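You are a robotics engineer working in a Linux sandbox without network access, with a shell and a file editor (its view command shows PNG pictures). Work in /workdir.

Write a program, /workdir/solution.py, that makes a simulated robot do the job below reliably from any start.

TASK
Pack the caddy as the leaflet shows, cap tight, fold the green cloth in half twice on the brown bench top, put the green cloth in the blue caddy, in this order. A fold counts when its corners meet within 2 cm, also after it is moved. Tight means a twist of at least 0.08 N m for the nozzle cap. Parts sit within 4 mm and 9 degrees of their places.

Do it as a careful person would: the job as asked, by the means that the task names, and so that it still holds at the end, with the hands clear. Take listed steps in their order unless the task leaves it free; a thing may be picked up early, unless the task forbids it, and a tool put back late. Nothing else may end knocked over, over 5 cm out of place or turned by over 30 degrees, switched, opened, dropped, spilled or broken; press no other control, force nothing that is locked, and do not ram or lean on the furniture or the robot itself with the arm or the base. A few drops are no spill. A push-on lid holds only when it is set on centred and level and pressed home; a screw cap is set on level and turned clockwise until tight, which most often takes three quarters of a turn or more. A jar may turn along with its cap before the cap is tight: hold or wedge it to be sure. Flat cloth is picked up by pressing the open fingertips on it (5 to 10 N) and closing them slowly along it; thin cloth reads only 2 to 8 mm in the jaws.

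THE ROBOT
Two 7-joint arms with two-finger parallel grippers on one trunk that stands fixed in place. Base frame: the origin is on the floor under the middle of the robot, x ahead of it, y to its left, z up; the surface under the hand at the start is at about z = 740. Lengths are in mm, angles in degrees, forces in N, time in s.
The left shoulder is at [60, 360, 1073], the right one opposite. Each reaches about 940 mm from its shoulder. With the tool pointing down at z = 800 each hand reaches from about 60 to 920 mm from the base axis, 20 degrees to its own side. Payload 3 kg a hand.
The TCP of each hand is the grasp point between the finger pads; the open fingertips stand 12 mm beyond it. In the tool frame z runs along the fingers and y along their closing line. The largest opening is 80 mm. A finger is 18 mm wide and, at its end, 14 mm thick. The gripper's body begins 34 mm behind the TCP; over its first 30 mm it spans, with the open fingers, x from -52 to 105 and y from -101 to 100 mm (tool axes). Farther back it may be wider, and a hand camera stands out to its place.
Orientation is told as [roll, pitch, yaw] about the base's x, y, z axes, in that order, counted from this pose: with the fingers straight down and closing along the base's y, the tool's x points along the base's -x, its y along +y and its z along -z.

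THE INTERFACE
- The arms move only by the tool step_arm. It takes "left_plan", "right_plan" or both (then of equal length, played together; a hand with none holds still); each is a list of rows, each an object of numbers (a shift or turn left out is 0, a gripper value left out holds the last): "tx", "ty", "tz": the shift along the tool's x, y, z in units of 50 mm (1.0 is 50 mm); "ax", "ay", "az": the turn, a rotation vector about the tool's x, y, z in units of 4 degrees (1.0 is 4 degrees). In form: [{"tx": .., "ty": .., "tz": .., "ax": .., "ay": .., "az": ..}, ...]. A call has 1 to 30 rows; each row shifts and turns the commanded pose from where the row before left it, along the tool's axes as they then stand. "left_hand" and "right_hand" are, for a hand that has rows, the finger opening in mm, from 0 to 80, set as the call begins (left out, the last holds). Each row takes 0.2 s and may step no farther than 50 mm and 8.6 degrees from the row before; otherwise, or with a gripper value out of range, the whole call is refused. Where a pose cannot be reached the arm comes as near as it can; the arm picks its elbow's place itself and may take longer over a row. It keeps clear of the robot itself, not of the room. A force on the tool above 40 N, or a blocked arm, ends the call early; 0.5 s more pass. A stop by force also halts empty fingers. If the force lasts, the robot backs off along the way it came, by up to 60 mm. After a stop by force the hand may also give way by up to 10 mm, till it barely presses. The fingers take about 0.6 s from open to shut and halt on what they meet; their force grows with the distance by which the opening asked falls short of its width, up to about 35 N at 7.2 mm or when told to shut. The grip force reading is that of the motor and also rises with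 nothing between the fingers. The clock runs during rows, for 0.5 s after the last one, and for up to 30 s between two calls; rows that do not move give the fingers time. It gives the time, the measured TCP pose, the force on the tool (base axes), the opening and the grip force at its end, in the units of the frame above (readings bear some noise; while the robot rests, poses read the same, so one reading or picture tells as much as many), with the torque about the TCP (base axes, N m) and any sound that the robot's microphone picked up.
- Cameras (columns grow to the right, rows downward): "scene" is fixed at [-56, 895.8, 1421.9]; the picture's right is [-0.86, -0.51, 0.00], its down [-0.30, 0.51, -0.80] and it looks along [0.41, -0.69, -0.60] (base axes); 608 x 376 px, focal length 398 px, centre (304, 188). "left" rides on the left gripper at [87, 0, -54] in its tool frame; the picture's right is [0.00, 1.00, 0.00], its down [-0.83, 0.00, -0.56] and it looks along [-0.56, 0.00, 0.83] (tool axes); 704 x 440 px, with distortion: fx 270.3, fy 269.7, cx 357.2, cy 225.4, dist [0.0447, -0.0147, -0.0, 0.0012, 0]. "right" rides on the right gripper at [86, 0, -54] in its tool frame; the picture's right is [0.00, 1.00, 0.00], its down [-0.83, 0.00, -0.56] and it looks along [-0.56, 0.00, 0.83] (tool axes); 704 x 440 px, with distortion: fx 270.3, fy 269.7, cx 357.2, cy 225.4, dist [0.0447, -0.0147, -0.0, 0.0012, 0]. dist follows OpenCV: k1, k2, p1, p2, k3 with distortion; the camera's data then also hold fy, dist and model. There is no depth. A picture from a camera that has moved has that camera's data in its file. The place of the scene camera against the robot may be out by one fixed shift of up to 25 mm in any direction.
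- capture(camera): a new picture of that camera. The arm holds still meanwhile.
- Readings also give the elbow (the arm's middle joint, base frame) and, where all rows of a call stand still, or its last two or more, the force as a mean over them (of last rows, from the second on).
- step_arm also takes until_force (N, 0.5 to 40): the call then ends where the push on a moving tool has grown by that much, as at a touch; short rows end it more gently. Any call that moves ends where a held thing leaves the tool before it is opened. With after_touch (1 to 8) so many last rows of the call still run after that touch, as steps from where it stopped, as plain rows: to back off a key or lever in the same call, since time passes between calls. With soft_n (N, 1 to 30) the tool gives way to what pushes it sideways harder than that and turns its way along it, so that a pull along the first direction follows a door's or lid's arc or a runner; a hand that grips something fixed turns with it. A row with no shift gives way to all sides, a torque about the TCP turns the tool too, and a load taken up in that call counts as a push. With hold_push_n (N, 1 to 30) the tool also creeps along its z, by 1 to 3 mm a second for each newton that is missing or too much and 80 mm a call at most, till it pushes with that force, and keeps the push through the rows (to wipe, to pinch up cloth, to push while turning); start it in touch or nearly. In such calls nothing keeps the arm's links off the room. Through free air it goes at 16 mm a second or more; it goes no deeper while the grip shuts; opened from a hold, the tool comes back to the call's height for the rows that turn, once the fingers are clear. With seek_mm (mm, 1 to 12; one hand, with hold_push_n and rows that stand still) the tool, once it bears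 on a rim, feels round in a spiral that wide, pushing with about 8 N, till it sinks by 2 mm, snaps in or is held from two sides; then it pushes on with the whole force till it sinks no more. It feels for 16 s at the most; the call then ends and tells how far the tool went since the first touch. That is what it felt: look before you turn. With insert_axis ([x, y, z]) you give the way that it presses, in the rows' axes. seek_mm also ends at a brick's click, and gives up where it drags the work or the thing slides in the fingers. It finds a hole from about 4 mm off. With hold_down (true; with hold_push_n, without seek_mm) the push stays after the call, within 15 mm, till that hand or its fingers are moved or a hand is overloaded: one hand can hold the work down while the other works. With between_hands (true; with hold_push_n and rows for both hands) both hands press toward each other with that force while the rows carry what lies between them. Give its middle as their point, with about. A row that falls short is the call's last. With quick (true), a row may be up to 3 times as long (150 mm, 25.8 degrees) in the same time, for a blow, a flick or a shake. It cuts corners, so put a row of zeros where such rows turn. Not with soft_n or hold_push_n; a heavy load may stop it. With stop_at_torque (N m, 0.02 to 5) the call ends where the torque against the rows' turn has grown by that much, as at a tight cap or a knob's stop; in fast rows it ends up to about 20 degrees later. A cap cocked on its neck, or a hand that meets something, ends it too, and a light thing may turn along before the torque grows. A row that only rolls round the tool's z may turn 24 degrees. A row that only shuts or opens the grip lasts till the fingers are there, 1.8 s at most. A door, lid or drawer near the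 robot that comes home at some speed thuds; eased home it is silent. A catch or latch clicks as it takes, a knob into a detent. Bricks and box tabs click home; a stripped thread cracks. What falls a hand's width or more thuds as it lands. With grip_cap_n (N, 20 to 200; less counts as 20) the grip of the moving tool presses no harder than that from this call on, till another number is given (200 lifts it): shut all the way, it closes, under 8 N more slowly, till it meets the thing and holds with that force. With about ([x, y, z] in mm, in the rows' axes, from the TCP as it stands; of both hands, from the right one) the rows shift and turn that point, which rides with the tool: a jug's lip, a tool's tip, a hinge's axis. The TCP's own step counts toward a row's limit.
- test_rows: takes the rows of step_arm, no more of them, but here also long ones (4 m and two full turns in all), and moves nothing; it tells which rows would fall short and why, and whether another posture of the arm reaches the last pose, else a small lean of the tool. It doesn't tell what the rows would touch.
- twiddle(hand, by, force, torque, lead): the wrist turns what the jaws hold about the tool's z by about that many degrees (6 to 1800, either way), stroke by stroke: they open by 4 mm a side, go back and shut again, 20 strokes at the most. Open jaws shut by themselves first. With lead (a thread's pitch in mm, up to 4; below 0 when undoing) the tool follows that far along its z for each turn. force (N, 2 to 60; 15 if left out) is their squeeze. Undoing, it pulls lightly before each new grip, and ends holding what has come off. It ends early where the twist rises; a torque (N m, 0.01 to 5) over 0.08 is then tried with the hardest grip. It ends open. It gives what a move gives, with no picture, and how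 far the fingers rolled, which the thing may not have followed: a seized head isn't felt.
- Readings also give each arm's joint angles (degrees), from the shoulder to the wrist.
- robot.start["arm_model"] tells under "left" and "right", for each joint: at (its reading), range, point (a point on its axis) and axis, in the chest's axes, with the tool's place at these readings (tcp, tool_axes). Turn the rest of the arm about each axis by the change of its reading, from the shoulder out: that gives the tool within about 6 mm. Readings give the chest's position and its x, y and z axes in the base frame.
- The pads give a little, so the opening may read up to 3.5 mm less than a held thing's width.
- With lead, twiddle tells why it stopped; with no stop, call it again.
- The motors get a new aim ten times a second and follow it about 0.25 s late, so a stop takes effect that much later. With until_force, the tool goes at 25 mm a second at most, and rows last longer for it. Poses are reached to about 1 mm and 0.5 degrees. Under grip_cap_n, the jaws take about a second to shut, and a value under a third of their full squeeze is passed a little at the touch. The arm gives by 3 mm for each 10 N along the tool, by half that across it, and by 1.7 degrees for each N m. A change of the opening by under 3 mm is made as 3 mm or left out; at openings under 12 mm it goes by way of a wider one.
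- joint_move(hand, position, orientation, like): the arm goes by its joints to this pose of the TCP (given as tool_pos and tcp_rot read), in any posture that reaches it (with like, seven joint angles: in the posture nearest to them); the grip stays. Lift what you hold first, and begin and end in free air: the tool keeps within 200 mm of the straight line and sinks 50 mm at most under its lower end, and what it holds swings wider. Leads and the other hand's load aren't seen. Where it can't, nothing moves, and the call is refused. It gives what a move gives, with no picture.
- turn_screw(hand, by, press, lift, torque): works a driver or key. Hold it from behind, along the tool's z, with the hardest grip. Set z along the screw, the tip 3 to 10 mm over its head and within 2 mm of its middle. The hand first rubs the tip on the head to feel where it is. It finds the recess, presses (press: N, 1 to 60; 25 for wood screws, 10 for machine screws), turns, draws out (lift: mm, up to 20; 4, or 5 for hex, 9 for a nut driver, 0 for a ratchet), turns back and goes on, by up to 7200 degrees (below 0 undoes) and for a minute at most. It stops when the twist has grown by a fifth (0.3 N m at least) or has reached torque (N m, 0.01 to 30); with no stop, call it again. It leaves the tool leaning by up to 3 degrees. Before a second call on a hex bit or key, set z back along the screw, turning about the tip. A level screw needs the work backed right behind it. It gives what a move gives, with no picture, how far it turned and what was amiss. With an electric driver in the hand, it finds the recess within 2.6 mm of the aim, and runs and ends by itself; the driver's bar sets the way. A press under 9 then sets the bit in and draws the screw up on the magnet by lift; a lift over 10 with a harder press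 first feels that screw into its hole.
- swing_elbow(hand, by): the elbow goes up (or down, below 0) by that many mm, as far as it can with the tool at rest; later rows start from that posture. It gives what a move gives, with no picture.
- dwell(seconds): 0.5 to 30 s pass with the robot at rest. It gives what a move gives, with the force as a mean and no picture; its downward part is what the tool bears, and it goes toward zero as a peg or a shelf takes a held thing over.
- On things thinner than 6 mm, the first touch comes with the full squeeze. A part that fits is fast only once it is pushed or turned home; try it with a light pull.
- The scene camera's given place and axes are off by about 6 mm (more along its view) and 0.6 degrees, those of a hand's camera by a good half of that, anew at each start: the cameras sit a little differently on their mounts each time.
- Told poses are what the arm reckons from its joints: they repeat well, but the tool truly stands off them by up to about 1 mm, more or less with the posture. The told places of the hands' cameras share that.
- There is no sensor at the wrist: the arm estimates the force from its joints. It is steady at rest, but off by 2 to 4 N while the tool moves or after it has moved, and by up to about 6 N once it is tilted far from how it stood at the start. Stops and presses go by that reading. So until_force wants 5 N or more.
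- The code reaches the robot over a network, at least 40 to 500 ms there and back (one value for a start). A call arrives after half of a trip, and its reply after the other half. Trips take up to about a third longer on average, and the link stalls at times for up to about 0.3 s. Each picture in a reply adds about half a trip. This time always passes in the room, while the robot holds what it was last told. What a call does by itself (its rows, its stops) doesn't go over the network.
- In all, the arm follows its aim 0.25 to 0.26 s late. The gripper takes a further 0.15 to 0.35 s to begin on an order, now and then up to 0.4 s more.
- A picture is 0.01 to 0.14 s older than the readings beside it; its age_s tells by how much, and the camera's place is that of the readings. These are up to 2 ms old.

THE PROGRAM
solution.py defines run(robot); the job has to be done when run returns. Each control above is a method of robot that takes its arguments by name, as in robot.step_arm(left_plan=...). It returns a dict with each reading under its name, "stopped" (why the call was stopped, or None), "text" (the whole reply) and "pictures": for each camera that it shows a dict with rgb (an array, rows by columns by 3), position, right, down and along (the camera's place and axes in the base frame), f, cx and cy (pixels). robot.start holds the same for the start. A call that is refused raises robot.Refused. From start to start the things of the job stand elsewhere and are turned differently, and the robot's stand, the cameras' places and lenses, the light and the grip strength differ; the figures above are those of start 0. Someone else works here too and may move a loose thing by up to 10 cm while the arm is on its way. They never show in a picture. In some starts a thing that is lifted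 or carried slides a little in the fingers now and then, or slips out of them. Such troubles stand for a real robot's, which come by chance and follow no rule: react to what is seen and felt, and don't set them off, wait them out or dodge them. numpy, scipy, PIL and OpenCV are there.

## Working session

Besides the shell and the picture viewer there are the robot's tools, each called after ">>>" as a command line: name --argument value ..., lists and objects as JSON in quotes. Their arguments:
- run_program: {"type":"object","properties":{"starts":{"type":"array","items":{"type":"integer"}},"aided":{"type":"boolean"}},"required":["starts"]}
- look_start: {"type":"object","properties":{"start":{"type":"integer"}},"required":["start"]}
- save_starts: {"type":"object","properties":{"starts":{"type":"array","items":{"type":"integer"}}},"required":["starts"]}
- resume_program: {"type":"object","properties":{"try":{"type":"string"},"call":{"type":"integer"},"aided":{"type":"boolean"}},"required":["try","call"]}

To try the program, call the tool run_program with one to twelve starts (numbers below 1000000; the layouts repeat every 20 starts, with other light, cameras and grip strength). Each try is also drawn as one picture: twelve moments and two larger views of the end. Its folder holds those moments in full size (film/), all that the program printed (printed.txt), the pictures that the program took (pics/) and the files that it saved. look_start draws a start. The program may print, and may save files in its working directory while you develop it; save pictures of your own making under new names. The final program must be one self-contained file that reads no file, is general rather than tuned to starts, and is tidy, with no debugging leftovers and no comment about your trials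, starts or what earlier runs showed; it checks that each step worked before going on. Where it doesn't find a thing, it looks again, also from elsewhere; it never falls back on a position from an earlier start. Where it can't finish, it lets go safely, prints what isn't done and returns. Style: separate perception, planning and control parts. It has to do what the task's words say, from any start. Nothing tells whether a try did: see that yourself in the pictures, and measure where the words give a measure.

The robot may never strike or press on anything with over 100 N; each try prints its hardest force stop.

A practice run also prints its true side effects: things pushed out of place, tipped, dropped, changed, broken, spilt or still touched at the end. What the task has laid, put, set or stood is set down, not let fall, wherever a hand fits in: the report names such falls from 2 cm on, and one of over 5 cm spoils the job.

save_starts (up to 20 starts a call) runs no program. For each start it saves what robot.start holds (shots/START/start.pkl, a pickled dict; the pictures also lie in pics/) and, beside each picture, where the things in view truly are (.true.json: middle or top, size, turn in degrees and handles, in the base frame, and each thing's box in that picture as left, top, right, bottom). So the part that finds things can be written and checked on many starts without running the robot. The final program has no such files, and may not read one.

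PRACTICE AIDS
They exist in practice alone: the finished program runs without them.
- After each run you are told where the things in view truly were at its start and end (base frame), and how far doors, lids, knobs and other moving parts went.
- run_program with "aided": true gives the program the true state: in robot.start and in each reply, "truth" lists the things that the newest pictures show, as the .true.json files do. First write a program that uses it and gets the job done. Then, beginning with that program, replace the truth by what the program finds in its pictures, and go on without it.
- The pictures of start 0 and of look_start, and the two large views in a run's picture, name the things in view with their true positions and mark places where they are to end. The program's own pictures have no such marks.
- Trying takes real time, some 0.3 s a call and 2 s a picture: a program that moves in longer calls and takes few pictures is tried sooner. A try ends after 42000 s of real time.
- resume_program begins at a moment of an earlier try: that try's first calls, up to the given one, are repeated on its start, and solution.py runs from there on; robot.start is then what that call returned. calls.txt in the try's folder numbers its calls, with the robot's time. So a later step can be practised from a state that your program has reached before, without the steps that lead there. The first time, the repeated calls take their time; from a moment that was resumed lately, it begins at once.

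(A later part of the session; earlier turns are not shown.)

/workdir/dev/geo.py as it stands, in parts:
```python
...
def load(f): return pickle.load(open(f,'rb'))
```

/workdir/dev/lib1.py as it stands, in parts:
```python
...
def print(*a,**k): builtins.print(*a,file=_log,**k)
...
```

```bash
cd /workdir; cat dev/e12.py; echo ------; cat dev/e11.py; echo -----; cat dev/geo.py; cat dev/mont.py; cat dev/mont2.py
```

```text
def tool(yaw,tilt=0):
    """tilt about the closing line; positive: the hand leans toward its camera's side"""
    R=rot(0,0,yaw); return turn(R[:,1],-tilt)@R
def yaw_to(b,h,p,yaw,tilt=0):
    y0,t0=b.yaw[h],b.tilt[h]; p0=b.cmd[h][0]; b.yaw[h]=yaw; b.tilt[h]=tilt
    return [(p0+(p-p0)*k/6,tool(y0+(yaw-y0)*k/6,t0+(tilt-t0)*k/6)) for k in range(1,7)]
def touch(b,hs):
    for h in hs: b.go(h,b.cmd[h][0]-UP*20,step=1.5,until_force=5)
def pinch(b,spots,tag,op=40,F=7,z0=762,**kw):
    hs=list(spots)
    b.move({h:yaw_to(b,h,np.array([*spots[h][0][:2],860.]),*spots[h][1:]) for h in hs},grip=op)
    b.move({h:[(np.array([*spots[h][0][:2],z]),b.cmd[h][1]) for z in (785,z0)] for h in hs})
    touch(b,hs)
    b.grip(hs,0,n=5,hold_push_n=F,**kw)
    print('PINCH',tag,[b.last[h+'_grip_width'] for h in hs])
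    for h in hs: b.snap(h,tag+h[0])
def pair(b,poses,**kw):
    d=b.cmd['left'][0]-b.cmd['right'][0]; W=np.linalg.norm(d[:2]); a0=np.degrees(np.arctan2(d[1],d[0]))
    p0=b.cmd['right'][0]; ways={h:[] for h in H}; R={h:b.cmd[h][1] for h in H}; ap=a0
    for p,a in poses:
        p=np.array(p,float); n=int(max(1,np.ceil(abs(a-ap)/5)))
        for k in range(1,n+1):
            q=p0+(p-p0)*k/n; ak=ap+(a-ap)*k/n; T=turn(UP,ak-a0)
            ways['right'].append((q,T@R['right'])); ways['left'].append((q+turn(UP,ak)@[W,0,0],T@R['left']))
        p0,ap=p,a
    for h in H: b.yaw[h]+=ap-a0
    b.move(ways,**kw)
def heading(b):
    d=b.cmd['left'][0]-b.cmd['right'][0]; return np.degrees(np.arctan2(d[1],d[0]))

def both(b,tag,hs=H):
    for h in hs: r=b.snap(h,tag+h[0])
    b.truth=r['truth']; return cloth(r,tag)
def lay(b,tag,out,L,end,lean,op,zend=25,floor=740,drag=10):
    """hanging cloth of length L below the TCP; the right hand ends at end"""
    end=np.array([*end,0.]); ax=np.cross(UP,out); start=end-out*(L-15+drag)
    off=b.cmd['left'][0]-b.cmd['right'][0]; off[2]=0; R={h:b.cmd[h][1] for h in H}
    pts=[(-25,L+22,0),(15,L-8,0),(L*.5+drag/2,L*.5+8,lean/2),(L-42+drag,zend+22,lean),(L-15+drag,zend,lean)]
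    b.move({h:[(start+out*s+UP*(floor+z)+off*(h=='left'),turn(ax,t)@R[h]) for s,z,t in pts] for h in H},step=20)
    both(b,tag+'0',['right'])
    b.grip(H,op,n=2)
    b.move({h:[(b.cmd[h][0]+out*5+UP*30,b.cmd[h][1]),(b.cmd[h][0]+out*5+UP*110,R[h])] for h in H})
    return both(b,tag+'1',['right'])
def mirror(P,Q):
    """line that best reflects the points P onto Q: (point, normal)"""
    P=np.array(P)[:,:2]; Q=np.array(Q)[:,:2]; o=(P.mean(0)+Q.mean(0))/2
    zp=(P-o)@[1,1j]; zq=(Q-o)@[1,1j]; a=np.angle((zp*zq).sum())/2; n=np.array([-np.sin(a),np.cos(a),0])
    return np.array([*o,741]),n*np.sign(n[:2]@(Q-P).mean(0))
def spread(c): return round(np.linalg.norm(c[:,None]-c[None],axis=2).max(),1)
def run(robot):
    b=Bot(robot); b.yaw={h:0 for h in H}; b.tilt={h:0 for h in H}
    n=start_no()//20
    A,B,C,D=cloth(robot.start)
    cad=[t for t in find(robot.start['truth'],'blue caddy') if 'top' in t][0]['top']; cx,cy=cad[0],cad[1]-35
    o,nx=mirror([A,B],[D,C]); u=np.cross(UP,nx); th=np.degrees(np.arctan2(u[1],u[0])); S=20
    pinch(b,{'right':(o-u*(160-S),th),'left':(o+u*(160-S),th)},'a0',50,8)
    xm=max(cx+15,510); y0=max(cy+190,60); W=np.linalg.norm(b.cmd['left'][0]-b.cmd['right'][0])
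    p=b.cmd['right'][0]; a=heading(b); L=202
    pair(b,[([p[0],p[1],740+L+25],a),([xm-W/2,y0-25,740+L+25],0)],step=30,rest=2)
    A,B,C,D=lay(b,'a2',np.array([0,1.,0]),L,[xm-W/2,y0+185],8,60)
    print('FOLD1',B-C,A-D)
    far=(A+D)/2; near=(B+C)/2
    o,nx=mirror([near,B,C],[far,A,D]); 
    if nx[0]<0: nx=-nx
    ey=np.cross(UP,nx); th=np.degrees(np.arctan2(ey[1],ey[0])); e=abs((A+B-C-D)@ey)/4
    ref=np.array([A,B,C,D])
    def rel(tag):
        c=np.array(find(b.last['truth'],'green cloth')[0]['own_corners']); d=c-ref
        print('REL',tag,'along',(d@nx).round().astype(int),'across',(d@ey).round().astype(int),'z',c[:,2].astype(int),'w',[b.last[h+'_grip_width'] for h in H],'Fz',[b.last[h+'_ft_force'][2] for h in H],'zt',[b.last[h+'_tool_pos'][2] for h in H])
    def shut(hs,op,F,stages=True):
        touch(b,hs)
        for w in ((op-15,op-30,0) if stages else (0,)):
            b.grip(hs,w,n=3,hold_push_n=F); rel('%s w%d'%(hs[0][0] if len(hs)==1 else 'both',w))
    op=60; F=8; n=n%8
    if n==3:
        sp={'right':(o-nx*115+ey*70,th-90,8),'left':(o+nx*115+ey*70,th-90,-8)}
        b.move({h:yaw_to(b,h,np.array([*sp[h][0][:2],830.]),*sp[h][1:]) for h in H},grip=40)
        b.move({h:[(np.array([*sp[h][0][:2],z]),b.cmd[h][1]) for z in (785,765)] for h in H}); touch(b,H)
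        b.move({h:[(b.cmd[h][0]+nx*s*15,b.cmd[h][1])] for h,s in (('right',1),('left',-1))},step=3,hold_push_n=6); rel('ridge')
        b.shift(H,UP*80); b.snap('right','ridge'); rel('ridge2')
    sp={'right':(o+ey*(e+18),th,0),'left':(o+ey*(196-20),th,-14)}
    b.move({h:yaw_to(b,h,np.array([*sp[h][0][:2],840.]),*sp[h][1:]) for h in H},grip=op)
    def down(hs): b.move({h:[(np.array([*sp[h][0][:2],z]),b.cmd[h][1]) for z in (790,768)] for h in hs})
    if n in (0,1,2):
        down(H); shut(['left'],op,F,False)
        if n: b.shift(['left'],UP*30*n-ey*4*n*n,step=15); rel('lifted')
        b.snap('right','pre'); shut(['right'],op,F)
    elif n==4: down(H); shut(['right'],op,F); shut(['left'],op,F,False)
    elif n==5: down(H); shut(H,op,20)
    else: down(H); shut(H,op,F)
    b.snap('right','b0r')
    b.move({h:[(np.array([*sp[h][0][:2],z]),b.cmd[h][1]) for z in (830,940)] for h in H},step=25,rest=3); rel('hang')
    b.snap('right','b1r')
------
def tool(yaw,tilt=0):
    """tilt about the closing line; positive: the hand leans toward its camera's side"""
    R=rot(0,0,yaw); return turn(R[:,1],-tilt)@R
def yaw_to(b,h,p,yaw,tilt=0):
    y0,t0=b.yaw[h],b.tilt[h]; p0=b.cmd[h][0]; b.yaw[h]=yaw; b.tilt[h]=tilt
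    return [(p0+(p-p0)*k/6,tool(y0+(yaw-y0)*k/6,t0+(tilt-t0)*k/6)) for k in range(1,7)]
def touch(b,hs):
    for h in hs: b.go(h,b.cmd[h][0]-UP*20,step=1.5,until_force=5)
def pinch(b,spots,tag,op=40,F=7,z0=762,**kw):
    hs=list(spots)
    b.move({h:yaw_to(b,h,np.array([*spots[h][0][:2],860.]),*spots[h][1:]) for h in hs},grip=op)
    b.move({h:[(np.array([*spots[h][0][:2],z]),b.cmd[h][1]) for z in (785,z0)] for h in hs})
    touch(b,hs)
    b.grip(hs,0,n=5,hold_push_n=F,**kw)
    print('PINCH',tag,[b.last[h+'_grip_width'] for h in hs])
    for h in hs: b.snap(h,tag+h[0])
def pair(b,poses,**kw):
    d=b.cmd['left'][0]-b.cmd['right'][0]; W=np.linalg.norm(d[:2]); a0=np.degrees(np.arctan2(d[1],d[0]))
    p0=b.cmd['right'][0]; ways={h:[] for h in H}; R={h:b.cmd[h][1] for h in H}; ap=a0
    for p,a in poses:
        p=np.array(p,float); n=int(max(1,np.ceil(abs(a-ap)/5)))
        for k in range(1,n+1):
            q=p0+(p-p0)*k/n; ak=ap+(a-ap)*k/n; T=turn(UP,ak-a0)
            ways['right'].append((q,T@R['right'])); ways['left'].append((q+turn(UP,ak)@[W,0,0],T@R['left']))
        p0,ap=p,a
    for h in H: b.yaw[h]+=ap-a0
    b.move(ways,**kw)
def heading(b):
    d=b.cmd['left'][0]-b.cmd['right'][0]; return np.degrees(np.arctan2(d[1],d[0]))

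def both(b,tag,hs=H):
    for h in hs: r=b.snap(h,tag+h[0])
    b.truth=r['truth']; return cloth(r,tag)
def lay(b,tag,out,L,end,lean,op,zend=25,floor=740,drag=10):
    """hanging cloth of length L below the TCP; the right hand ends at end"""
    end=np.array([*end,0.]); ax=np.cross(UP,out); start=end-out*(L-15+drag)
    off=b.cmd['left'][0]-b.cmd['right'][0]; off[2]=0; R={h:b.cmd[h][1] for h in H}
    pts=[(-25,L+22,0),(15,L-8,0),(L*.5+drag/2,L*.5+8,lean/2),(L-42+drag,zend+22,lean),(L-15+drag,zend,lean)]
    b.move({h:[(start+out*s+UP*(floor+z)+off*(h=='left'),turn(ax,t)@R[h]) for s,z,t in pts] for h in H},step=20)
    both(b,tag+'0',['right'])
    b.grip(H,op,n=2)
    b.move({h:[(b.cmd[h][0]+out*5+UP*30,b.cmd[h][1]),(b.cmd[h][0]+out*5+UP*110,R[h])] for h in H})
    return both(b,tag+'1',['right'])
def mirror(P,Q):
    """line that best reflects the points P onto Q: (point, normal)"""
    P=np.array(P)[:,:2]; Q=np.array(Q)[:,:2]; o=(P.mean(0)+Q.mean(0))/2
    zp=(P-o)@[1,1j]; zq=(Q-o)@[1,1j]; a=np.angle((zp*zq).sum())/2; n=np.array([-np.sin(a),np.cos(a),0])
    return np.array([*o,741]),n*np.sign(n[:2]@(Q-P).mean(0))
def spread(c): return round(np.linalg.norm(c[:,None]-c[None],axis=2).max(),1)
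def run(robot):
    b=Bot(robot); b.yaw={h:0 for h in H}; b.tilt={h:0 for h in H}
    n=start_no()//20
    op2,F,ins,lean,drag,op3,in3,F3=[(80,10,14,15,10,60,10,10),(70,10,14,15,10,60,20,10),(80,7,20,15,10,80,25,10),(80,14,14,30,10,70,25,7),
        (70,14,20,0,10,50,15,10),(80,10,20,15,30,80,35,10),(70,7,14,30,30,60,20,5),(80,10,28,15,10,40,10,10)][n%8]
    A,B,C,D=cloth(robot.start)
    cad=[t for t in find(robot.start['truth'],'blue caddy') if 'top' in t][0]['top']; cx,cy=cad[0],cad[1]-35
    o,nx=mirror([A,B],[D,C]); u=np.cross(UP,nx); th=np.degrees(np.arctan2(u[1],u[0])); S=20
    pinch(b,{'right':(o-u*(160-S),th),'left':(o+u*(160-S),th)},'a0',50,8)
    xm=max(cx+15,510); y0=max(cy+190,60); W=np.linalg.norm(b.cmd['left'][0]-b.cmd['right'][0])
    p=b.cmd['right'][0]; a=heading(b); L=202
    pair(b,[([p[0],p[1],740+L+25],a),([xm-W/2,y0-25,740+L+25],0)],step=30,rest=2)
    A,B,C,D=lay(b,'a2',np.array([0,1.,0]),L,[xm-W/2,y0+185],8,60)
    print('FOLD1',B-C,A-D)
    far=(A+D)/2; near=(B+C)/2
    o,nx=mirror([near,B,C],[far,A,D]); 
    if nx[0]<0: nx=-nx
    ey=np.cross(UP,nx); th=np.degrees(np.arctan2(ey[1],ey[0])); e=abs((A+B-C-D)@ey)/4
    pinch(b,{'right':(o+ey*(e+ins),th,0),'left':(o+ey*(196-20),th,-14)},'b0',op2,F,775)
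    p=b.cmd['right'][0]; a=heading(b); L=160
    pair(b,[([p[0],p[1],740+L+30],a),([660,p[1],740+L+30],90)],step=25,rest=4)
    both(b,'b1',['right'])
    c=lay(b,'b2',np.array([-1.,0,0]),L,[495-drag,p[1]],lean,60,28,drag=drag)
    print('FOLD2',spread(c),(c-c.mean(0))[:,:2].round().tolist())
    m=c.mean(0); ol=np.array(find(b.truth,'green cloth')[0]['corners']); ol=ol[np.argsort(ol[:,0])[:2]]; r,l=ol[np.argsort(ol[:,1])]
    ey=unit(l-r); ex=np.cross(ey,UP); th=np.degrees(np.arctan2(ey[1],ey[0])); print('crease',r,l)
    pinch(b,{'right':(r+ey*18+ex*in3,th,0),'left':(l-ey*20+ex*in3,th,-14)},'c0',op3,F3,782)
    W=np.linalg.norm(b.cmd['left'][0]-b.cmd['right'][0])
    p=b.cmd['right'][0]; L=150; a=heading(b)
    pair(b,[([p[0]+30,p[1],810],a),([p[0]+100,p[1],740+L+70],a)],step=25)
    b.go('right',b.cmd['right'][0],turn(b.cmd['right'][1][:,1],-10)@b.cmd['right'][1])
    pair(b,[([cx-W/2,cy-45,740+L+70],0)],step=25,rest=3)
    both(b,'c1',['right'])
    c=lay(b,'c2',np.array([0,1.,0]),L,[cx-W/2,cy+100],5,40,30,746,5)
    print('FINAL',spread(c),(c-[cx,cy+35,0]).tolist())
-----
import numpy as np,cv2,pickle
from scipy.spatial.transform import Rotation as Rot
def proj(pic,P):
    P=np.asarray(P,float); d=P-np.array(pic['position']); z=d@np.array(pic['along'])
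    x=d@np.array(pic['right'])/z; y=d@np.array(pic['down'])/z
    k1,k2,p1,p2,k3=pic.get('dist',[0]*5); r=x*x+y*y; g=1+k1*r+k2*r*r+k3*r**3
    return np.stack([pic['cx']+pic['f']*(x*g+2*p1*x*y+p2*(r+2*x*x)),pic['cy']+pic.get('fy',pic['f'])*(y*g+p1*(r+2*y*y)+2*p2*x*y)],-1)
def ortho(pic,o,u,v,ur,vr,s,grid=10):
    U=np.arange(ur[0],ur[1],1/s); V=np.arange(vr[1],vr[0],-1/s)
    P=np.array(o,float)+U[None,:,None]*np.array(u,float)+V[:,None,None]*np.array(v,float)
    m=proj(pic,P).astype(np.float32); im=cv2.remap(pic['rgb'][...,::-1],m[...,0],m[...,1],cv2.INTER_CUBIC)
    if grid:
        for a in range(int(np.ceil(ur[0]/grid))*grid,int(ur[1]),grid):
            for b in range(int(np.ceil(vr[0]/grid))*grid,int(vr[1]),grid):
                c=(int((a-ur[0])*s),int((vr[1]-b)*s)); cv2.circle(im,c,2 if a%(5*grid)==0 and b%(5*grid)==0 else 1,(0,0,255) if a%(5*grid)==0 or b%(5*grid)==0 else (0,255,0),-1)
        for a in range(int(np.ceil(ur[0]/grid/5))*grid*5,int(ur[1]),grid*5): cv2.putText(im,str(a),(int((a-ur[0])*s),12),0,.45,(0,255,255),1)
        for b in range(int(np.ceil(vr[0]/grid/5))*grid*5,int(vr[1]),grid*5): cv2.putText(im,str(b),(0,int((vr[1]-b)*s)),0,.45,(0,255,255),1)
    return im
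def load(f): return pickle.load(open(f,'rb'))
import sys,cv2,numpy as np,glob,os
# mont.py dir cols scale names...
d=sys.argv[1]
if d=='last': d=sorted(glob.glob('/workdir/runs/*'))[-1]
elif not os.path.isdir(d): d=glob.glob('/workdir/runs/%s*'%d)[0]
cols=int(sys.argv[2]); sc=float(sys.argv[3]); ims=[]
for n in sys.argv[4:]:
    fs=sorted(glob.glob(os.path.join(d,n+'.png')))
    for f in fs:
        im=cv2.imread(f)
        if im.shape[:2]==(440,704): im=im[::-1,::-1]
        im=cv2.resize(im,(int(704*sc),int(440*sc)),interpolation=cv2.INTER_AREA)
        cv2.putText(im,os.path.basename(f)[:-4],(4,16),0,0.55,(0,255,255),2); ims.append(im)
while len(ims)%cols: ims.append(np.zeros_like(ims[0]))
cv2.imwrite('/workdir/dev/v.png',np.vstack([np.hstack(ims[i:i+cols]) for i in range(0,len(ims),cols)]))
import sys,cv2,numpy as np,glob,os
# mont2.py cols scale crop(x0,x1,y0,y1 or -) globs...
cols=int(sys.argv[1]); sc=float(sys.argv[2]); ims=[]
for g in sys.argv[4:]:
    for f in sorted(glob.glob('/workdir/runs/'+g+'.png')):
        im=cv2.imread(f)
        if im.shape[:2]==(440,704): im=im[::-1,::-1]
        if sys.argv[3]!='-': a=list(map(int,sys.argv[3].split(','))); im=im[a[2]:a[3],a[0]:a[1]]
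        im=cv2.resize(im,None,fx=sc,fy=sc,interpolation=cv2.INTER_AREA if sc<1 else cv2.INTER_CUBIC)
        if ims: im=cv2.resize(im,ims[0].shape[1::-1])
        cv2.putText(im,f.split('start')[-1][:-4],(4,16),0,0.55,(0,255,255),2); ims.append(im)
while len(ims)%cols: ims.append(np.zeros_like(ims[0]))
cv2.imwrite('/workdir/dev/v.png',np.vstack([np.hstack(ims[i:i+cols]) for i in range(0,len(ims),cols)]))
```

View /workdir/dev/v.png

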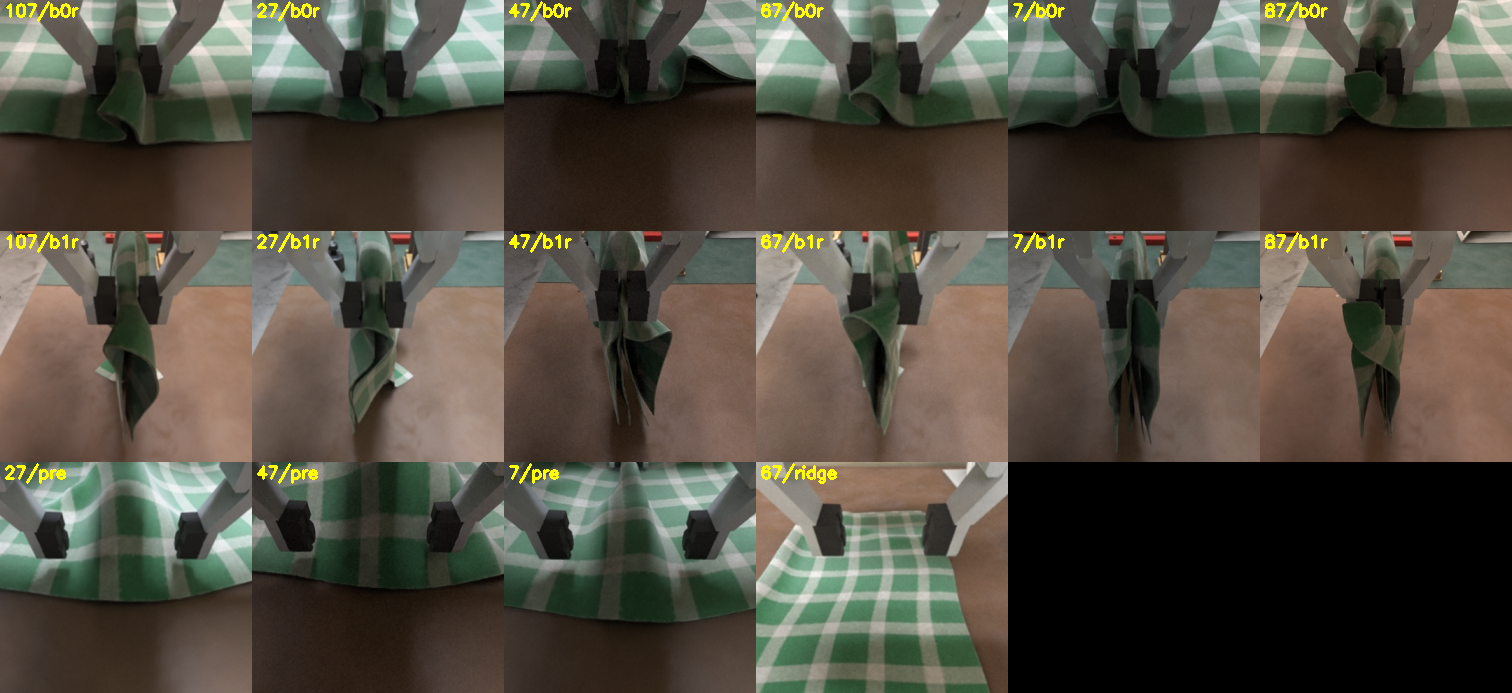

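```bash
cd /workdir; python3 dev/mont2.py 3 3.6 280,420,130,290 '015_start107/b1r' '015_start47/b1r' '015_start67/b1r' '015_start107/b0r' '015_start47/b0r' '015_start87/b0r'; python3 -c "
import json,glob
for t in json.load(open(glob.glob('shots/0/pics/*left.true.json')[0])).get('things',[]) if isinstance(json.load(open(glob.glob('shots/0/pics/*left.true.json')[0])),dict) else json.load(open(glob.glob('shots/0/pics/*left.true.json')[0])): print(t)
"; grep -h REL runs/015_start47/log.txt runs/015_start7/log.txt runs/015_start87/log.txt runs/015_start107/log.txt; grep -h FOLD1 runs/015*/log.txt
```

```text
{'name': 'square bottle', 'centre': [741.0, -323.0, 795.0], 'size': [44.0, 44.0, 110.0], 'yaw': -169.0, 'tilt': 0, 'foot_top_z': [740.0, 850.0], 'box': [-9, 254, 72, 323]}
{'name': 'round brush', 'centre': [453.0, -270.0, 808.0], 'size': [22.0, 22.0, 126.0], 'yaw': -90.0, 'tilt': 0, 'foot_top_z': [745.0, 871.0]}
{'name': 'flat pencil', 'centre': [407.0, -270.0, 806.0], 'size': [14.0, 8.0, 122.0], 'yaw': -90.0, 'tilt': 0, 'foot_top_z': [745.0, 867.0]}
{'name': 'clamp pad', 'centre': [301.0, -324.0, 770.0], 'size': [40.0, 12.0, 60.0], 'yaw': -11.0, 'tilt': 0, 'foot_top_z': [740.0, 800.0]}
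{'name': 'clamp pad', 'centre': [604.0, -280.0, 770.0], 'size': [40.0, 12.0, 60.0], 'yaw': -74.0, 'tilt': 0, 'foot_top_z': [740.0, 800.0], 'box': [-9, 180, 36, 209]}
{'name': 'nozzle cap', 'centre': [601.0, -163.0, 755.0], 'size': [30.0, 30.0, 40.0], 'yaw': -84.0, 'tilt': 90, 'foot_top_z': [740.0, 770.0], 'box': [86, 177, 128, 202]}
{'name': 'green cloth', 'centre': [484.0, 323.0, 741.0], 'corners': [[262.0, 192.0, 741.0], [662.0, 142.0, 741.0], [698.0, 462.0, 741.0], [299.0, 512.0, 741.0]], 'top_z': 741.0, 'own_corners': [[299.0, 512.0, 741.0], [262.0, 192.0, 741.0], [662.0, 142.0, 741.0], [698.0, 462.0, 741.0]], 'lies_open': 1.0, 'box': [345, -3, 724, 245]}
{'name': 'brown bench top', 'top': [595.0, 135.0, 740.0], 'size': [900.0, 680.0], 'yaw': -90.0}
{'name': 'blue caddy', 'top': [420.0, -25.0, 746.0], 'size': [214.0, 250.0], 'yaw': -90.0}
{'name': 'tip block', 'centre': [563.0, -390.0, 760.0], 'size': [51.0, 137.0, 40.0], 'yaw': -90.0, 'tilt': 0, 'foot_top_z': [740.0, 780.0]}
{'name': 'root block', 'centre': [578.0, -465.0, 757.0], 'size': [20.0, 167.0, 34.0], 'yaw': -90.0, 'tilt': 0, 'foot_top_z': [740.0, 774.0]}
{'name': 'green rib', 'centre': [371.0, -372.0, 761.0], 'size': [6.0, 155.0, 34.0], 'yaw': -90.0, 'tilt': 0, 'foot_top_z': [744.0, 778.0]}
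{'name': 'blue caddy', 'centre': [420.0, -60.0, 761.0], 'size': [296.0, 262.0, 42.0], 'yaw': -90.0, 'tilt': 0, 'foot_top_z': [740.0, 782.0], 'box': [-9, -3, 299, 162]}
{'name': 'leaflet', 'centre': [793.0, -24.0, 873.0], 'size': [420.0, 193.0, 265.0], 'yaw': -90.0, 'tilt': 0, 'foot_top_z': [740.0, 1005.0], 'box': [-3, 244, 381, 454]}
{'name': 'black rib', 'centre': [366.0, -409.0, 761.0], 'size': [6.0, 144.0, 34.0], 'yaw': -90.0, 'tilt': 0, 'foot_top_z': [744.0, 778.0]}
{'name': 'hinge bracket', 'centre': [548.0, -520.0, 754.0], 'size': [18.0, 76.0, 28.0], 'yaw': -90.0, 'tilt': 0, 'foot_top_z': [740.0, 768.0]}
REL l w0 along [4 3 7 2] across [26 14 19 29] z [741 741 742 743] w [2.2, 59.8] Fz [9.2, -0.4] zt [756.4, 768.7]
REL lifted along [ 5  6 13  2] across [36 23 28 38] z [741 741 742 743] w [2.2, 59.8] Fz [-1.6, 0.2] zt [814.3, 768.5]
REL r w45 along [-4 15 21 -6] across [32 19 24 35] z [741 741 742 743] w [2.2, 44.9] Fz [-1.7, 7.5] zt [814.6, 754.8]
REL r w30 along [-11  23  30 -13] across [27 14 19 31] z [741 741 742 743] w [2.2, 30.0] Fz [-2.0, 8.0] zt [814.6, 754.7]
REL r w0 along [-14  33  42 -35] across [24  8 11 22] z [741 741 743 743] w [2.2, 4.8] Fz [-1.8, 8.1] zt [814.6, 754.7]
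REL hang along [-137  165  158 -128] across [17  7  9 14] z [765 794 798 803] w [2.2, 4.6] Fz [-0.2, -0.4] zt [938.1, 935.9]
REL l w0 along [-1  2  2  0] across [18 16 17 15] z [741 741 742 741] w [9.1, 59.8] Fz [7.8, 1.4] zt [756.0, 767.9]
REL r w45 along [-8 10 11 -8] across [12 10 11 10] z [741 741 742 741] w [9.1, 45.1] Fz [3.9, 7.2] zt [756.5, 754.3]
REL r w30 along [-18  19  20 -18] across [5 4 5 4] z [741 741 743 741] w [9.1, 30.4] Fz [3.8, 8.3] zt [756.5, 754.3]
REL r w0 along [-22  23  31 -28] across [ 1  1 -1 -1] z [741 741 741 741] w [9.1, 5.6] Fz [3.9, 8.3] zt [756.5, 754.7]
REL hang along [-149  160  149 -135] across [-4  7 -9 -5] z [782 778 798 802] w [3.8, 3.8] Fz [0.7, 0.6] zt [939.1, 937.3]
REL r w45 along [-9 11 10 -9] across [-5 -5 -5 -5] z [741 741 742 742] w [59.8, 44.1] Fz [0.7, 7.1] zt [768.4, 754.6]
REL r w30 along [-18  20  19 -18] across [-10  -9  -9  -9] z [741 741 742 742] w [59.8, 29.7] Fz [1.1, 8.6] zt [768.4, 754.8]
REL r w0 along [-26  28  32 -27] across [-15 -13 -16 -13] z [741 741 743 742] w [59.8, 10.8] Fz [1.2, 7.9] zt [768.4, 755.2]
REL l w0 along [-24  19  33 -27] across [ 1  3 -9 -2] z [741 741 741 742] w [3.8, 4.9] Fz [8.6, 4.4] zt [755.6, 756.5]
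REL hang along [-165  153  146 -151] across [  2   1 -17  -8] z [783 780 795 803] w [3.8, 3.8] Fz [1.4, 0.6] zt [938.3, 939.9]
REL both w45 along [-8 10 10 -7] across [1 1 1 0] z [741 741 743 741] w [42.6, 44.4] Fz [5.6, 20.9] zt [755.7, 754.7]
REL both w30 along [-16  18  19 -15] across [ 0  1  0 -1] z [741 741 743 741] w [30.4, 29.2] Fz [24.5, 18.1] zt [755.6, 754.7]
REL both w0 along [-23  26  27 -22] across [-1  1  1 -1] z [741 741 743 741] w [10.0, 12.4] Fz [7.3, 20.4] zt [755.7, 754.7]
REL hang along [-108  105  157 -157] across [105 119   3  -1] z [741 741 774 788] w [9.0, 11.6] Fz [-2.0, -0.1] zt [931.4, 930.6]
FOLD1 [10.  9. -2.] [11. 12.  0.]
FOLD1 [ 6.  5. -2.] [ 6.  1. -1.]
FOLD1 [ 8.  3. -2.] [ 7.  0. -2.]
FOLD1 [10.  1. -2.] [11.  5. -1.]
FOLD1 [ 7. 11. -1.] [9. 8. 0.]
FOLD1 [10.  1. -1.] [12.  5. -1.]
```

View /workdir/dev/v.png

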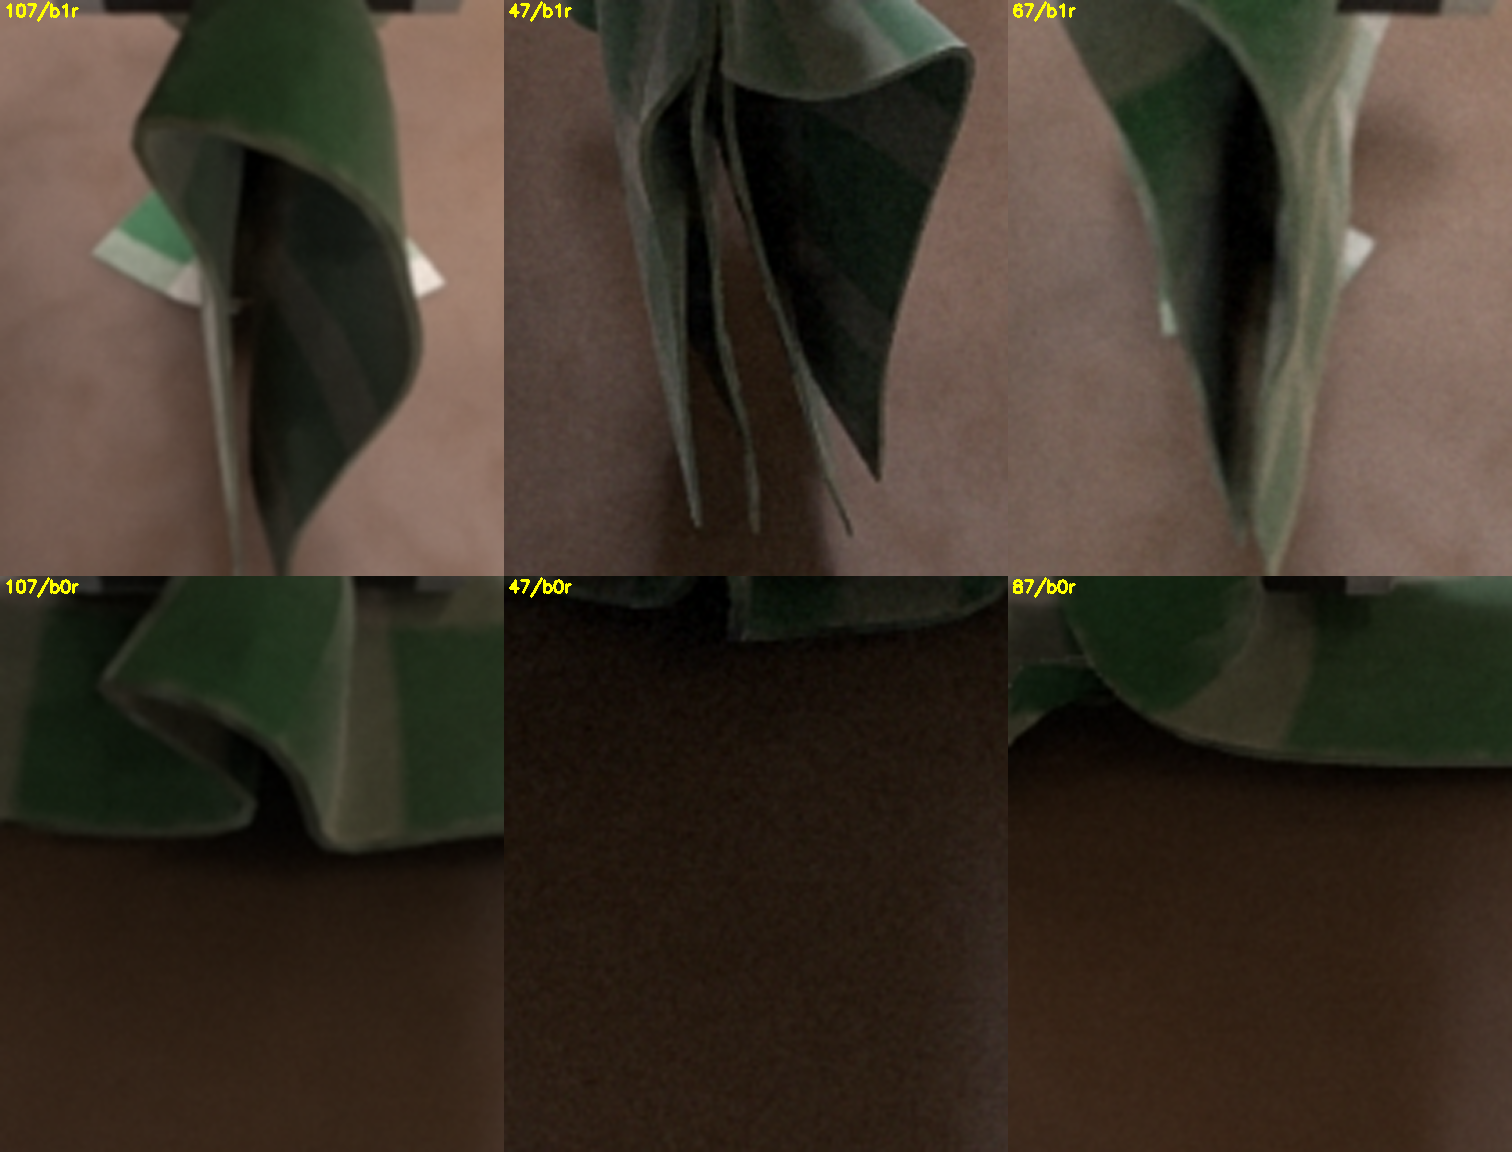

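```bash
cd /workdir; for d in runs/011* runs/012* runs/013* runs/014*; do echo "== $d"; grep -hE "^FOLD|^PINCH b|^CLOTH b1|^CLOTH b21|^CLOTH a21" $d/log.txt | cut -c1-150; done; pip list 2>/dev/null | head -50
```

```text
== runs/011_start0
FOLD1 press [-46.   8.   2.] [-3. -5.  2.]
PINCH b0 [0.0, 0.0]
CLOTH b1 [[546, 134, 741], [500, 142, 743], [569, 529, 743], [572, 534, 741]] top 765.0 open 0.47 outline [[403, 153], [546, 134], [572, 534], [426, 5
== runs/011_start100
FOLD1 plain [-36.   8.   2.] [-13.  -3.   2.]
PINCH b0 [0.0, 0.0]
CLOTH b1 [[540, 138, 741], [504, 146, 743], [546, 532, 743], [559, 535, 741]] top 772.0 open 0.47 outline [[401, 152], [540, 138], [559, 535], [415, 5
== runs/011_start20
FOLD1 plain [-41.   8.   2.] [-32.   0.   2.]
PINCH b0 [0.0, 0.0]
CLOTH b1 [[553, 140, 741], [512, 148, 743], [534, 540, 743], [566, 540, 741]] top 757.0 open 0.47 outline [[411, 155], [553, 140], [566, 540], [421, 5
== runs/011_start40
FOLD1 shift [-46.   8.   2.] [-6. -6.  2.]
PINCH b0 [0.0, 0.0]
CLOTH b1 [[567, 137, 741], [521, 145, 743], [568, 532, 743], [574, 538, 741]] top 762.0 open 0.5 outline [[410, 150], [567, 137], [574, 538], [423, 55
== runs/011_start60
FOLD1 air [-17.   4.   2.] [-11.  -1.   2.]
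PINCH b0 [0.0, 2.9]
CLOTH b1 [[574, 137, 741], [573, 156, 802], [554, 531, 743], [566, 531, 741]] top 828.0 open 0.44 outline [[437, 540], [463, 143], [574, 137], [581, 5
== runs/011_start80
FOLD1 press [-42.   9.   2.] [-31.  -2.   1.]
PINCH b0 [0.0, 4.8]
CLOTH b1 [[546, 191, 779], [514, 176, 800], [513, 513, 743], [544, 513, 741]] top 842.0 open 0.4 outline [[401, 525], [438, 166], [546, 191], [544, 51
== runs/012_start0
CLOTH a21 [[591, 456, 741], [595, 135, 741], [599, 129, 743], [595, 451, 742]] top 756.0 open 0.53 outline [[398, 443], [401, 124], [599, 129], [591, 
FOLD1 [-4.  6. -2.] [-4.  5. -1.]
PINCH b0 [0.0, 0.0]
CLOTH b1 [[591, 456, 741], [595, 135, 741], [599, 129, 743], [595, 451, 742]] top 756.0 open 0.53 outline [[398, 443], [401, 124], [599, 129], [591, 4
CLOTH b21 [[591, 456, 741], [595, 135, 741], [599, 129, 743], [595, 451, 742]] top 756.0 open 0.53 outline [[398, 443], [401, 124], [599, 129], [591, 
FOLD2 327.1039590099759
== runs/012_start100
CLOTH a21 [[603, 455, 741], [608, 133, 741], [609, 129, 743], [604, 450, 742]] top 757.0 open 0.53 outline [[408, 441], [412, 123], [609, 129], [603, 
FOLD1 [-1.  4. -2.] [-1.  5. -1.]
PINCH b0 [0.0, 0.0]
CLOTH b1 [[603, 455, 741], [608, 133, 741], [609, 129, 743], [604, 450, 742]] top 757.0 open 0.53 outline [[408, 441], [412, 123], [609, 129], [603, 4
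CLOTH b21 [[603, 455, 741], [608, 133, 741], [609, 129, 743], [604, 450, 742]] top 757.0 open 0.53 outline [[408, 441], [412, 123], [609, 129], [603, 
FOLD2 326.0613439216615
== runs/012_start20
CLOTH a21 [[596, 455, 741], [600, 133, 741], [603, 128, 743], [599, 450, 742]] top 757.0 open 0.53 outline [[402, 442], [405, 123], [603, 128], [596, 
FOLD1 [-3.  5. -2.] [-3.  5. -1.]
PINCH b0 [0.0, 0.0]
CLOTH b1 [[596, 455, 741], [600, 133, 741], [603, 128, 743], [599, 450, 742]] top 757.0 open 0.53 outline [[402, 442], [405, 123], [603, 128], [596, 4
CLOTH b21 [[596, 455, 741], [600, 133, 741], [603, 128, 743], [599, 450, 742]] top 757.0 open 0.53 outline [[402, 442], [405, 123], [603, 128], [596, 
FOLD2 327.0810297158794
== runs/012_start40
CLOTH a21 [[600, 456, 741], [604, 134, 741], [608, 129, 743], [604, 451, 742]] top 756.0 open 0.53 outline [[409, 443], [412, 124], [608, 129], [600, 
FOLD1 [-4.  5. -2.] [-4.  5. -1.]
PINCH b0 [0.0, 0.0]
CLOTH b1 [[600, 456, 741], [604, 134, 741], [608, 129, 743], [604, 451, 742]] top 756.0 open 0.53 outline [[409, 443], [412, 124], [608, 129], [600, 4
CLOTH b21 [[600, 456, 741], [604, 134, 741], [608, 129, 743], [604, 451, 742]] top 756.0 open 0.53 outline [[409, 443], [412, 124], [608, 129], [600, 
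FOLD2 327.1039590099759
== runs/012_start60
CLOTH a21 [[608, 456, 741], [610, 134, 741], [612, 130, 743], [608, 452, 743]] top 756.0 open 0.52 outline [[413, 443], [416, 124], [612, 130], [608, 
FOLD1 [-2.  4. -2.] [ 0.  4. -2.]
PINCH b0 [0.0, 0.0]
CLOTH b1 [[608, 456, 741], [610, 134, 741], [612, 130, 743], [608, 452, 743]] top 756.0 open 0.52 outline [[413, 443], [416, 124], [612, 130], [608, 4
CLOTH b21 [[608, 456, 741], [610, 134, 741], [612, 130, 743], [608, 452, 743]] top 756.0 open 0.52 outline [[413, 443], [416, 124], [612, 130], [608, 
FOLD2 326.0306734035925
== runs/012_start80
CLOTH a21 [[603, 453, 741], [602, 131, 741], [606, 127, 743], [604, 449, 742]] top 757.0 open 0.52 outline [[408, 442], [409, 124], [606, 127], [603, 
FOLD1 [-4.  4. -2.] [-1.  4. -1.]
PINCH b0 [0.0, 0.0]
CLOTH b1 [[603, 453, 741], [602, 131, 741], [606, 127, 743], [604, 449, 742]] top 757.0 open 0.52 outline [[408, 442], [409, 124], [606, 127], [603, 4
CLOTH b21 [[603, 453, 741], [602, 131, 741], [606, 127, 743], [604, 449, 742]] top 757.0 open 0.52 outline [[408, 442], [409, 124], [606, 127], [603, 
FOLD2 326.0199380406051
== runs/013_start0
CLOTH a21 [[678, 138, 741], [357, 138, 741], [348, 134, 743], [670, 135, 742]] top 757.0 open 0.55 outline [[348, 331], [348, 134], [678, 138], [665, 
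FOLD1 [ 9.  4. -2.] [ 8.  3. -1.]
PINCH b0 [8.4, 5.0]
CLOTH b1 [[687, 142, 743], [647, 155, 742], [649, 131, 753], [684, 136, 764]] top 911.0 open 0.1 outline [[635, 326], [649, 131], [684, 136], [722, 33
CLOTH b21 [[635, 131, 741], [638, 147, 741], [585, 128, 741], [618, 123, 743]] top 777.0 open 0.28 outline [[467, 130], [635, 131], [633, 324], [485, 
FOLD2 56.302753041036986
== runs/013_start100
CLOTH a21 [[674, 103, 741], [352, 102, 741], [346, 98, 743], [665, 98, 742]] top 757.0 open 0.52 outline [[342, 296], [346, 98], [674, 103], [661, 299
FOLD1 [ 6.  4. -2.] [ 9.  5. -1.]
PINCH b0 [2.2, 3.0]
CLOTH b1 [[649, 246, 741], [525, 225, 742], [636, 74, 773], [707, 116, 765]] top 918.0 open 0.21 outline [[562, 317], [636, 74], [709, 118], [702, 310
CLOTH b21 [[648, 243, 741], [515, 202, 741], [628, 79, 741], [642, 113, 742]] top 783.0 open 0.32 outline [[487, 91], [628, 79], [605, 365], [516, 318
FOLD2 167.0269439342048
== runs/013_start20
CLOTH a21 [[679, 124, 741], [358, 111, 741], [352, 107, 743], [673, 122, 742]] top 757.0 open 0.54 outline [[342, 305], [352, 107], [679, 124], [660, 
FOLD1 [ 6.  4. -2.] [ 6.  2. -1.]
PINCH b0 [6.2, 3.5]
CLOTH b1 [[652, 260, 741], [524, 232, 742], [672, 113, 750], [673, 132, 750]] top 908.0 open 0.18 outline [[524, 232], [667, 107], [701, 324], [549, 3
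CLOTH b21 [[649, 255, 741], [520, 219, 741], [633, 117, 741], [635, 126, 742]] top 797.0 open 0.28 outline [[474, 118], [633, 117], [603, 345], [502, 
FOLD2 152.22680447279973
== runs/013_start40
CLOTH a21 [[677, 128, 741], [355, 123, 741], [350, 121, 743], [671, 128, 743]] top 757.0 open 0.53 outline [[345, 319], [350, 121], [677, 128], [663, 
FOLD1 [ 5.  2. -2.] [ 6.  0. -2.]
PINCH b0 [8.1, 3.4]
CLOTH b1 [[662, 135, 741], [645, 143, 743], [643, 129, 747], [677, 128, 760]] top 905.0 open 0.07 outline [[643, 129], [677, 128], [711, 323], [643, 3
CLOTH b21 [[640, 124, 741], [640, 135, 741], [626, 124, 741], [625, 121, 745]] top 768.0 open 0.27 outline [[481, 298], [469, 120], [640, 124], [633, 
FOLD2 20.904544960366874
== runs/013_start60
CLOTH a21 [[678, 115, 741], [356, 106, 741], [350, 103, 743], [671, 113, 742]] top 757.0 open 0.53 outline [[342, 299], [350, 103], [678, 115], [661, 
FOLD1 [ 6.  3. -2.] [ 7.  2. -1.]
PINCH b0 [6.5, 3.4]
CLOTH b1 [[651, 149, 741], [639, 124, 741], [652, 109, 750], [701, 137, 755]] top 905.0 open 0.12 outline [[611, 291], [655, 104], [700, 134], [687, 3
CLOTH b21 [[654, 121, 742], [650, 122, 741], [632, 106, 741], [641, 117, 747]] top 768.0 open 0.27 outline [[491, 303], [485, 104], [654, 121], [633, 
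FOLD2 26.645825188948457
== runs/013_start80
CLOTH a21 [[675, 128, 741], [353, 127, 741], [346, 124, 743], [666, 127, 742]] top 757.0 open 0.53 outline [[344, 323], [346, 124], [675, 128], [662, 
FOLD1 [ 7.  3. -2.] [ 9.  1. -1.]
PINCH b0 [7.6, 3.6]
CLOTH b1 [[658, 130, 741], [639, 140, 742], [642, 127, 752], [677, 126, 760]] top 907.0 open 0.09 outline [[595, 299], [643, 125], [679, 126], [670, 3
CLOTH b21 [[646, 122, 741], [647, 141, 741], [619, 121, 741], [631, 120, 743]] top 771.0 open 0.26 outline [[496, 304], [479, 121], [646, 122], [632, 
FOLD2 34.40930106817051
== runs/014_start0
CLOTH a21 [[672, 136, 741], [351, 144, 741], [348, 131, 742], [669, 136, 743]] top 757.0 open 0.54 outline [[345, 328], [348, 131], [672, 136], [662, 
FOLD1 [ 3. 13. -1.] [ 3.  0. -2.]
PINCH b0 [0.0, 6.4]
CLOTH b1 [[716, 233, 741], [623, 301, 741], [617, 311, 743], [702, 221, 741]] top 938.0 open 0.14 outline [[559, 308], [598, 240], [716, 233], [691, 3
CLOTH b21 [[688, 249, 741], [618, 283, 742], [613, 303, 743], [660, 198, 741]] top 783.0 open 0.22 outline [[468, 329], [579, 188], [688, 249], [590, 
FOLD2 115.1 [[43.0, -9.0], [-27.0, 25.0], [-32.0, 45.0], [15.0, -60.0]]
== runs/014_start113
CLOTH a21 [[753, 73, 741], [433, 69, 741], [425, 61, 743], [746, 67, 742]] top 757.0 open 0.55 outline [[421, 258], [425, 61], [753, 73], [739, 262]]
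FOLD1 [ 8.  8. -2.] [ 7.  6. -1.]
PINCH b0 [4.7, 6.2]
CLOTH b1 [[671, 93, 754], [662, 87, 780], [650, 71, 785], [674, 66, 785]] top 943.0 open 0.08 outline [[656, 56], [670, 59], [696, 261], [642, 269]]
CLOTH b21 [[626, 92, 741], [593, 88, 742], [582, 72, 741], [597, 64, 741]] top 763.0 open 0.31 outline [[440, 264], [439, 58], [626, 92], [599, 268]]
FOLD2 48.3 [[26.0, 13.0], [-6.0, 9.0], [-18.0, -7.0], [-2.0, -15.0]]
== runs/014_start134
CLOTH a21 [[801, 68, 741], [480, 65, 741], [471, 61, 743], [793, 65, 742]] top 757.0 open 0.54 outline [[469, 259], [471, 61], [801, 68], [786, 260]]
FOLD1 [ 9.  4. -2.] [ 8.  3. -1.]
PINCH b0 [8.7, 8.9]
CLOTH b1 [[669, 67, 766], [652, 77, 762], [637, 68, 769], [673, 52, 787]] top 932.0 open 0.09 outline [[602, 246], [653, 54], [673, 52], [715, 231]]
CLOTH b21 [[628, 59, 742], [630, 72, 741], [607, 60, 741], [610, 45, 741]] top 772.0 open 0.28 outline [[459, 59], [628, 59], [636, 239], [487, 267]]
FOLD2 33.6 [[9.0, 0.0], [11.0, 13.0], [-12.0, 1.0], [-9.0, -14.0]]
== runs/014_start155
CLOTH a21 [[754, 138, 741], [432, 134, 741], [423, 130, 743], [745, 134, 742]] top 757.0 open 0.55 outline [[422, 328], [423, 130], [754, 138], [739, 
FOLD1 [ 9.  4. -2.] [ 9.  4. -1.]
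PINCH b0 [3.5, 6.6]
CLOTH b1 [[676, 151, 783], [653, 176, 749], [652, 148, 768], [674, 137, 797]] top 939.0 open 0.09 outline [[648, 127], [664, 128], [722, 327], [627, 3
CLOTH b21 [[614, 142, 742], [637, 170, 741], [609, 144, 741], [600, 128, 741]] top 771.0 open 0.28 outline [[464, 328], [457, 124], [614, 142], [599, 
FOLD2 56.0 [[-1.0, -4.0], [22.0, 24.0], [-6.0, -2.0], [-15.0, -18.0]]
== runs/014_start21
CLOTH a21 [[748, 84, 741], [427, 90, 741], [422, 81, 743], [743, 84, 743]] top 756.0 open 0.53 outline [[420, 279], [422, 81], [748, 84], [738, 277]]
FOLD1 [ 5.  9. -2.] [ 5.  0. -2.]
PINCH b0 [3.5, 4.5]
CLOTH b1 [[674, 100, 750], [650, 86, 783], [638, 71, 787], [673, 81, 784]] top 939.0 open 0.08 outline [[638, 71], [675, 79], [711, 270], [617, 262]]
CLOTH b21 [[645, 94, 741], [605, 81, 743], [599, 69, 741], [613, 77, 743]] top 772.0 open 0.29 outline [[458, 81], [645, 94], [622, 275], [482, 281]]
FOLD2 52.4 [[30.0, 14.0], [-10.0, 1.0], [-16.0, -11.0], [-2.0, -3.0]]
== runs/014_start44
CLOTH a21 [[677, 65, 741], [355, 60, 741], [348, 58, 743], [669, 65, 743]] top 757.0 open 0.54 outline [[345, 256], [348, 58], [677, 65], [662, 258]]
FOLD1 [ 7.  2. -2.] [ 8.  0. -2.]
PINCH b0 [4.5, 7.8]
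CLOTH b1 [[679, 84, 758], [667, 64, 784], [650, 65, 787], [676, 72, 785]] top 945.0 open 0.1 outline [[577, 216], [657, 54], [672, 59], [693, 270]]
CLOTH b21 [[642, 87, 741], [606, 67, 741], [599, 62, 741], [620, 73, 743]] top 776.0 open 0.27 outline [[474, 256], [459, 56], [642, 87], [600, 269]]
FOLD2 49.7 [[25.0, 15.0], [-11.0, -5.0], [-18.0, -10.0], [3.0, 1.0]]
== runs/014_start66
CLOTH a21 [[699, 135, 741], [377, 137, 741], [373, 130, 743], [694, 135, 743]] top 756.0 open 0.54 outline [[369, 327], [373, 130], [699, 135], [686, 
FOLD1 [ 4.  7. -2.] [ 5.  0. -2.]
PINCH b0 [4.5, 4.2]
CLOTH b1 [[668, 161, 752], [665, 145, 778], [654, 136, 783], [674, 140, 782]] top 940.0 open 0.08 outline [[651, 130], [670, 127], [708, 334], [636, 3
CLOTH b21 [[656, 160, 741], [614, 146, 741], [600, 137, 741], [627, 136, 741]] top 770.0 open 0.29 outline [[477, 336], [463, 132], [656, 160], [625, 
FOLD2 60.5 [[32.0, 15.0], [-10.0, 1.0], [-24.0, -8.0], [3.0, -9.0]]
== runs/014_start87
CLOTH a21 [[677, 64, 741], [355, 61, 741], [346, 59, 743], [668, 63, 742]] top 756.0 open 0.53 outline [[345, 258], [346, 59], [677, 64], [663, 256]]
FOLD1 [ 9.  2. -2.] [ 9.  1. -1.]
PINCH b0 [11.5, 3.1]
CLOTH b1 [[673, 64, 766], [664, 74, 759], [651, 61, 769], [673, 58, 785]] top 928.0 open 0.08 outline [[645, 59], [673, 58], [716, 247], [632, 249]]
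CLOTH b21 [[625, 61, 742], [627, 73, 741], [602, 59, 741], [610, 55, 745]] top 770.0 open 0.28 outline [[471, 257], [453, 55], [625, 61], [614, 256]]
FOLD2 28.7 [[9.0, -1.0], [11.0, 11.0], [-14.0, -3.0], [-6.0, -7.0]]
```

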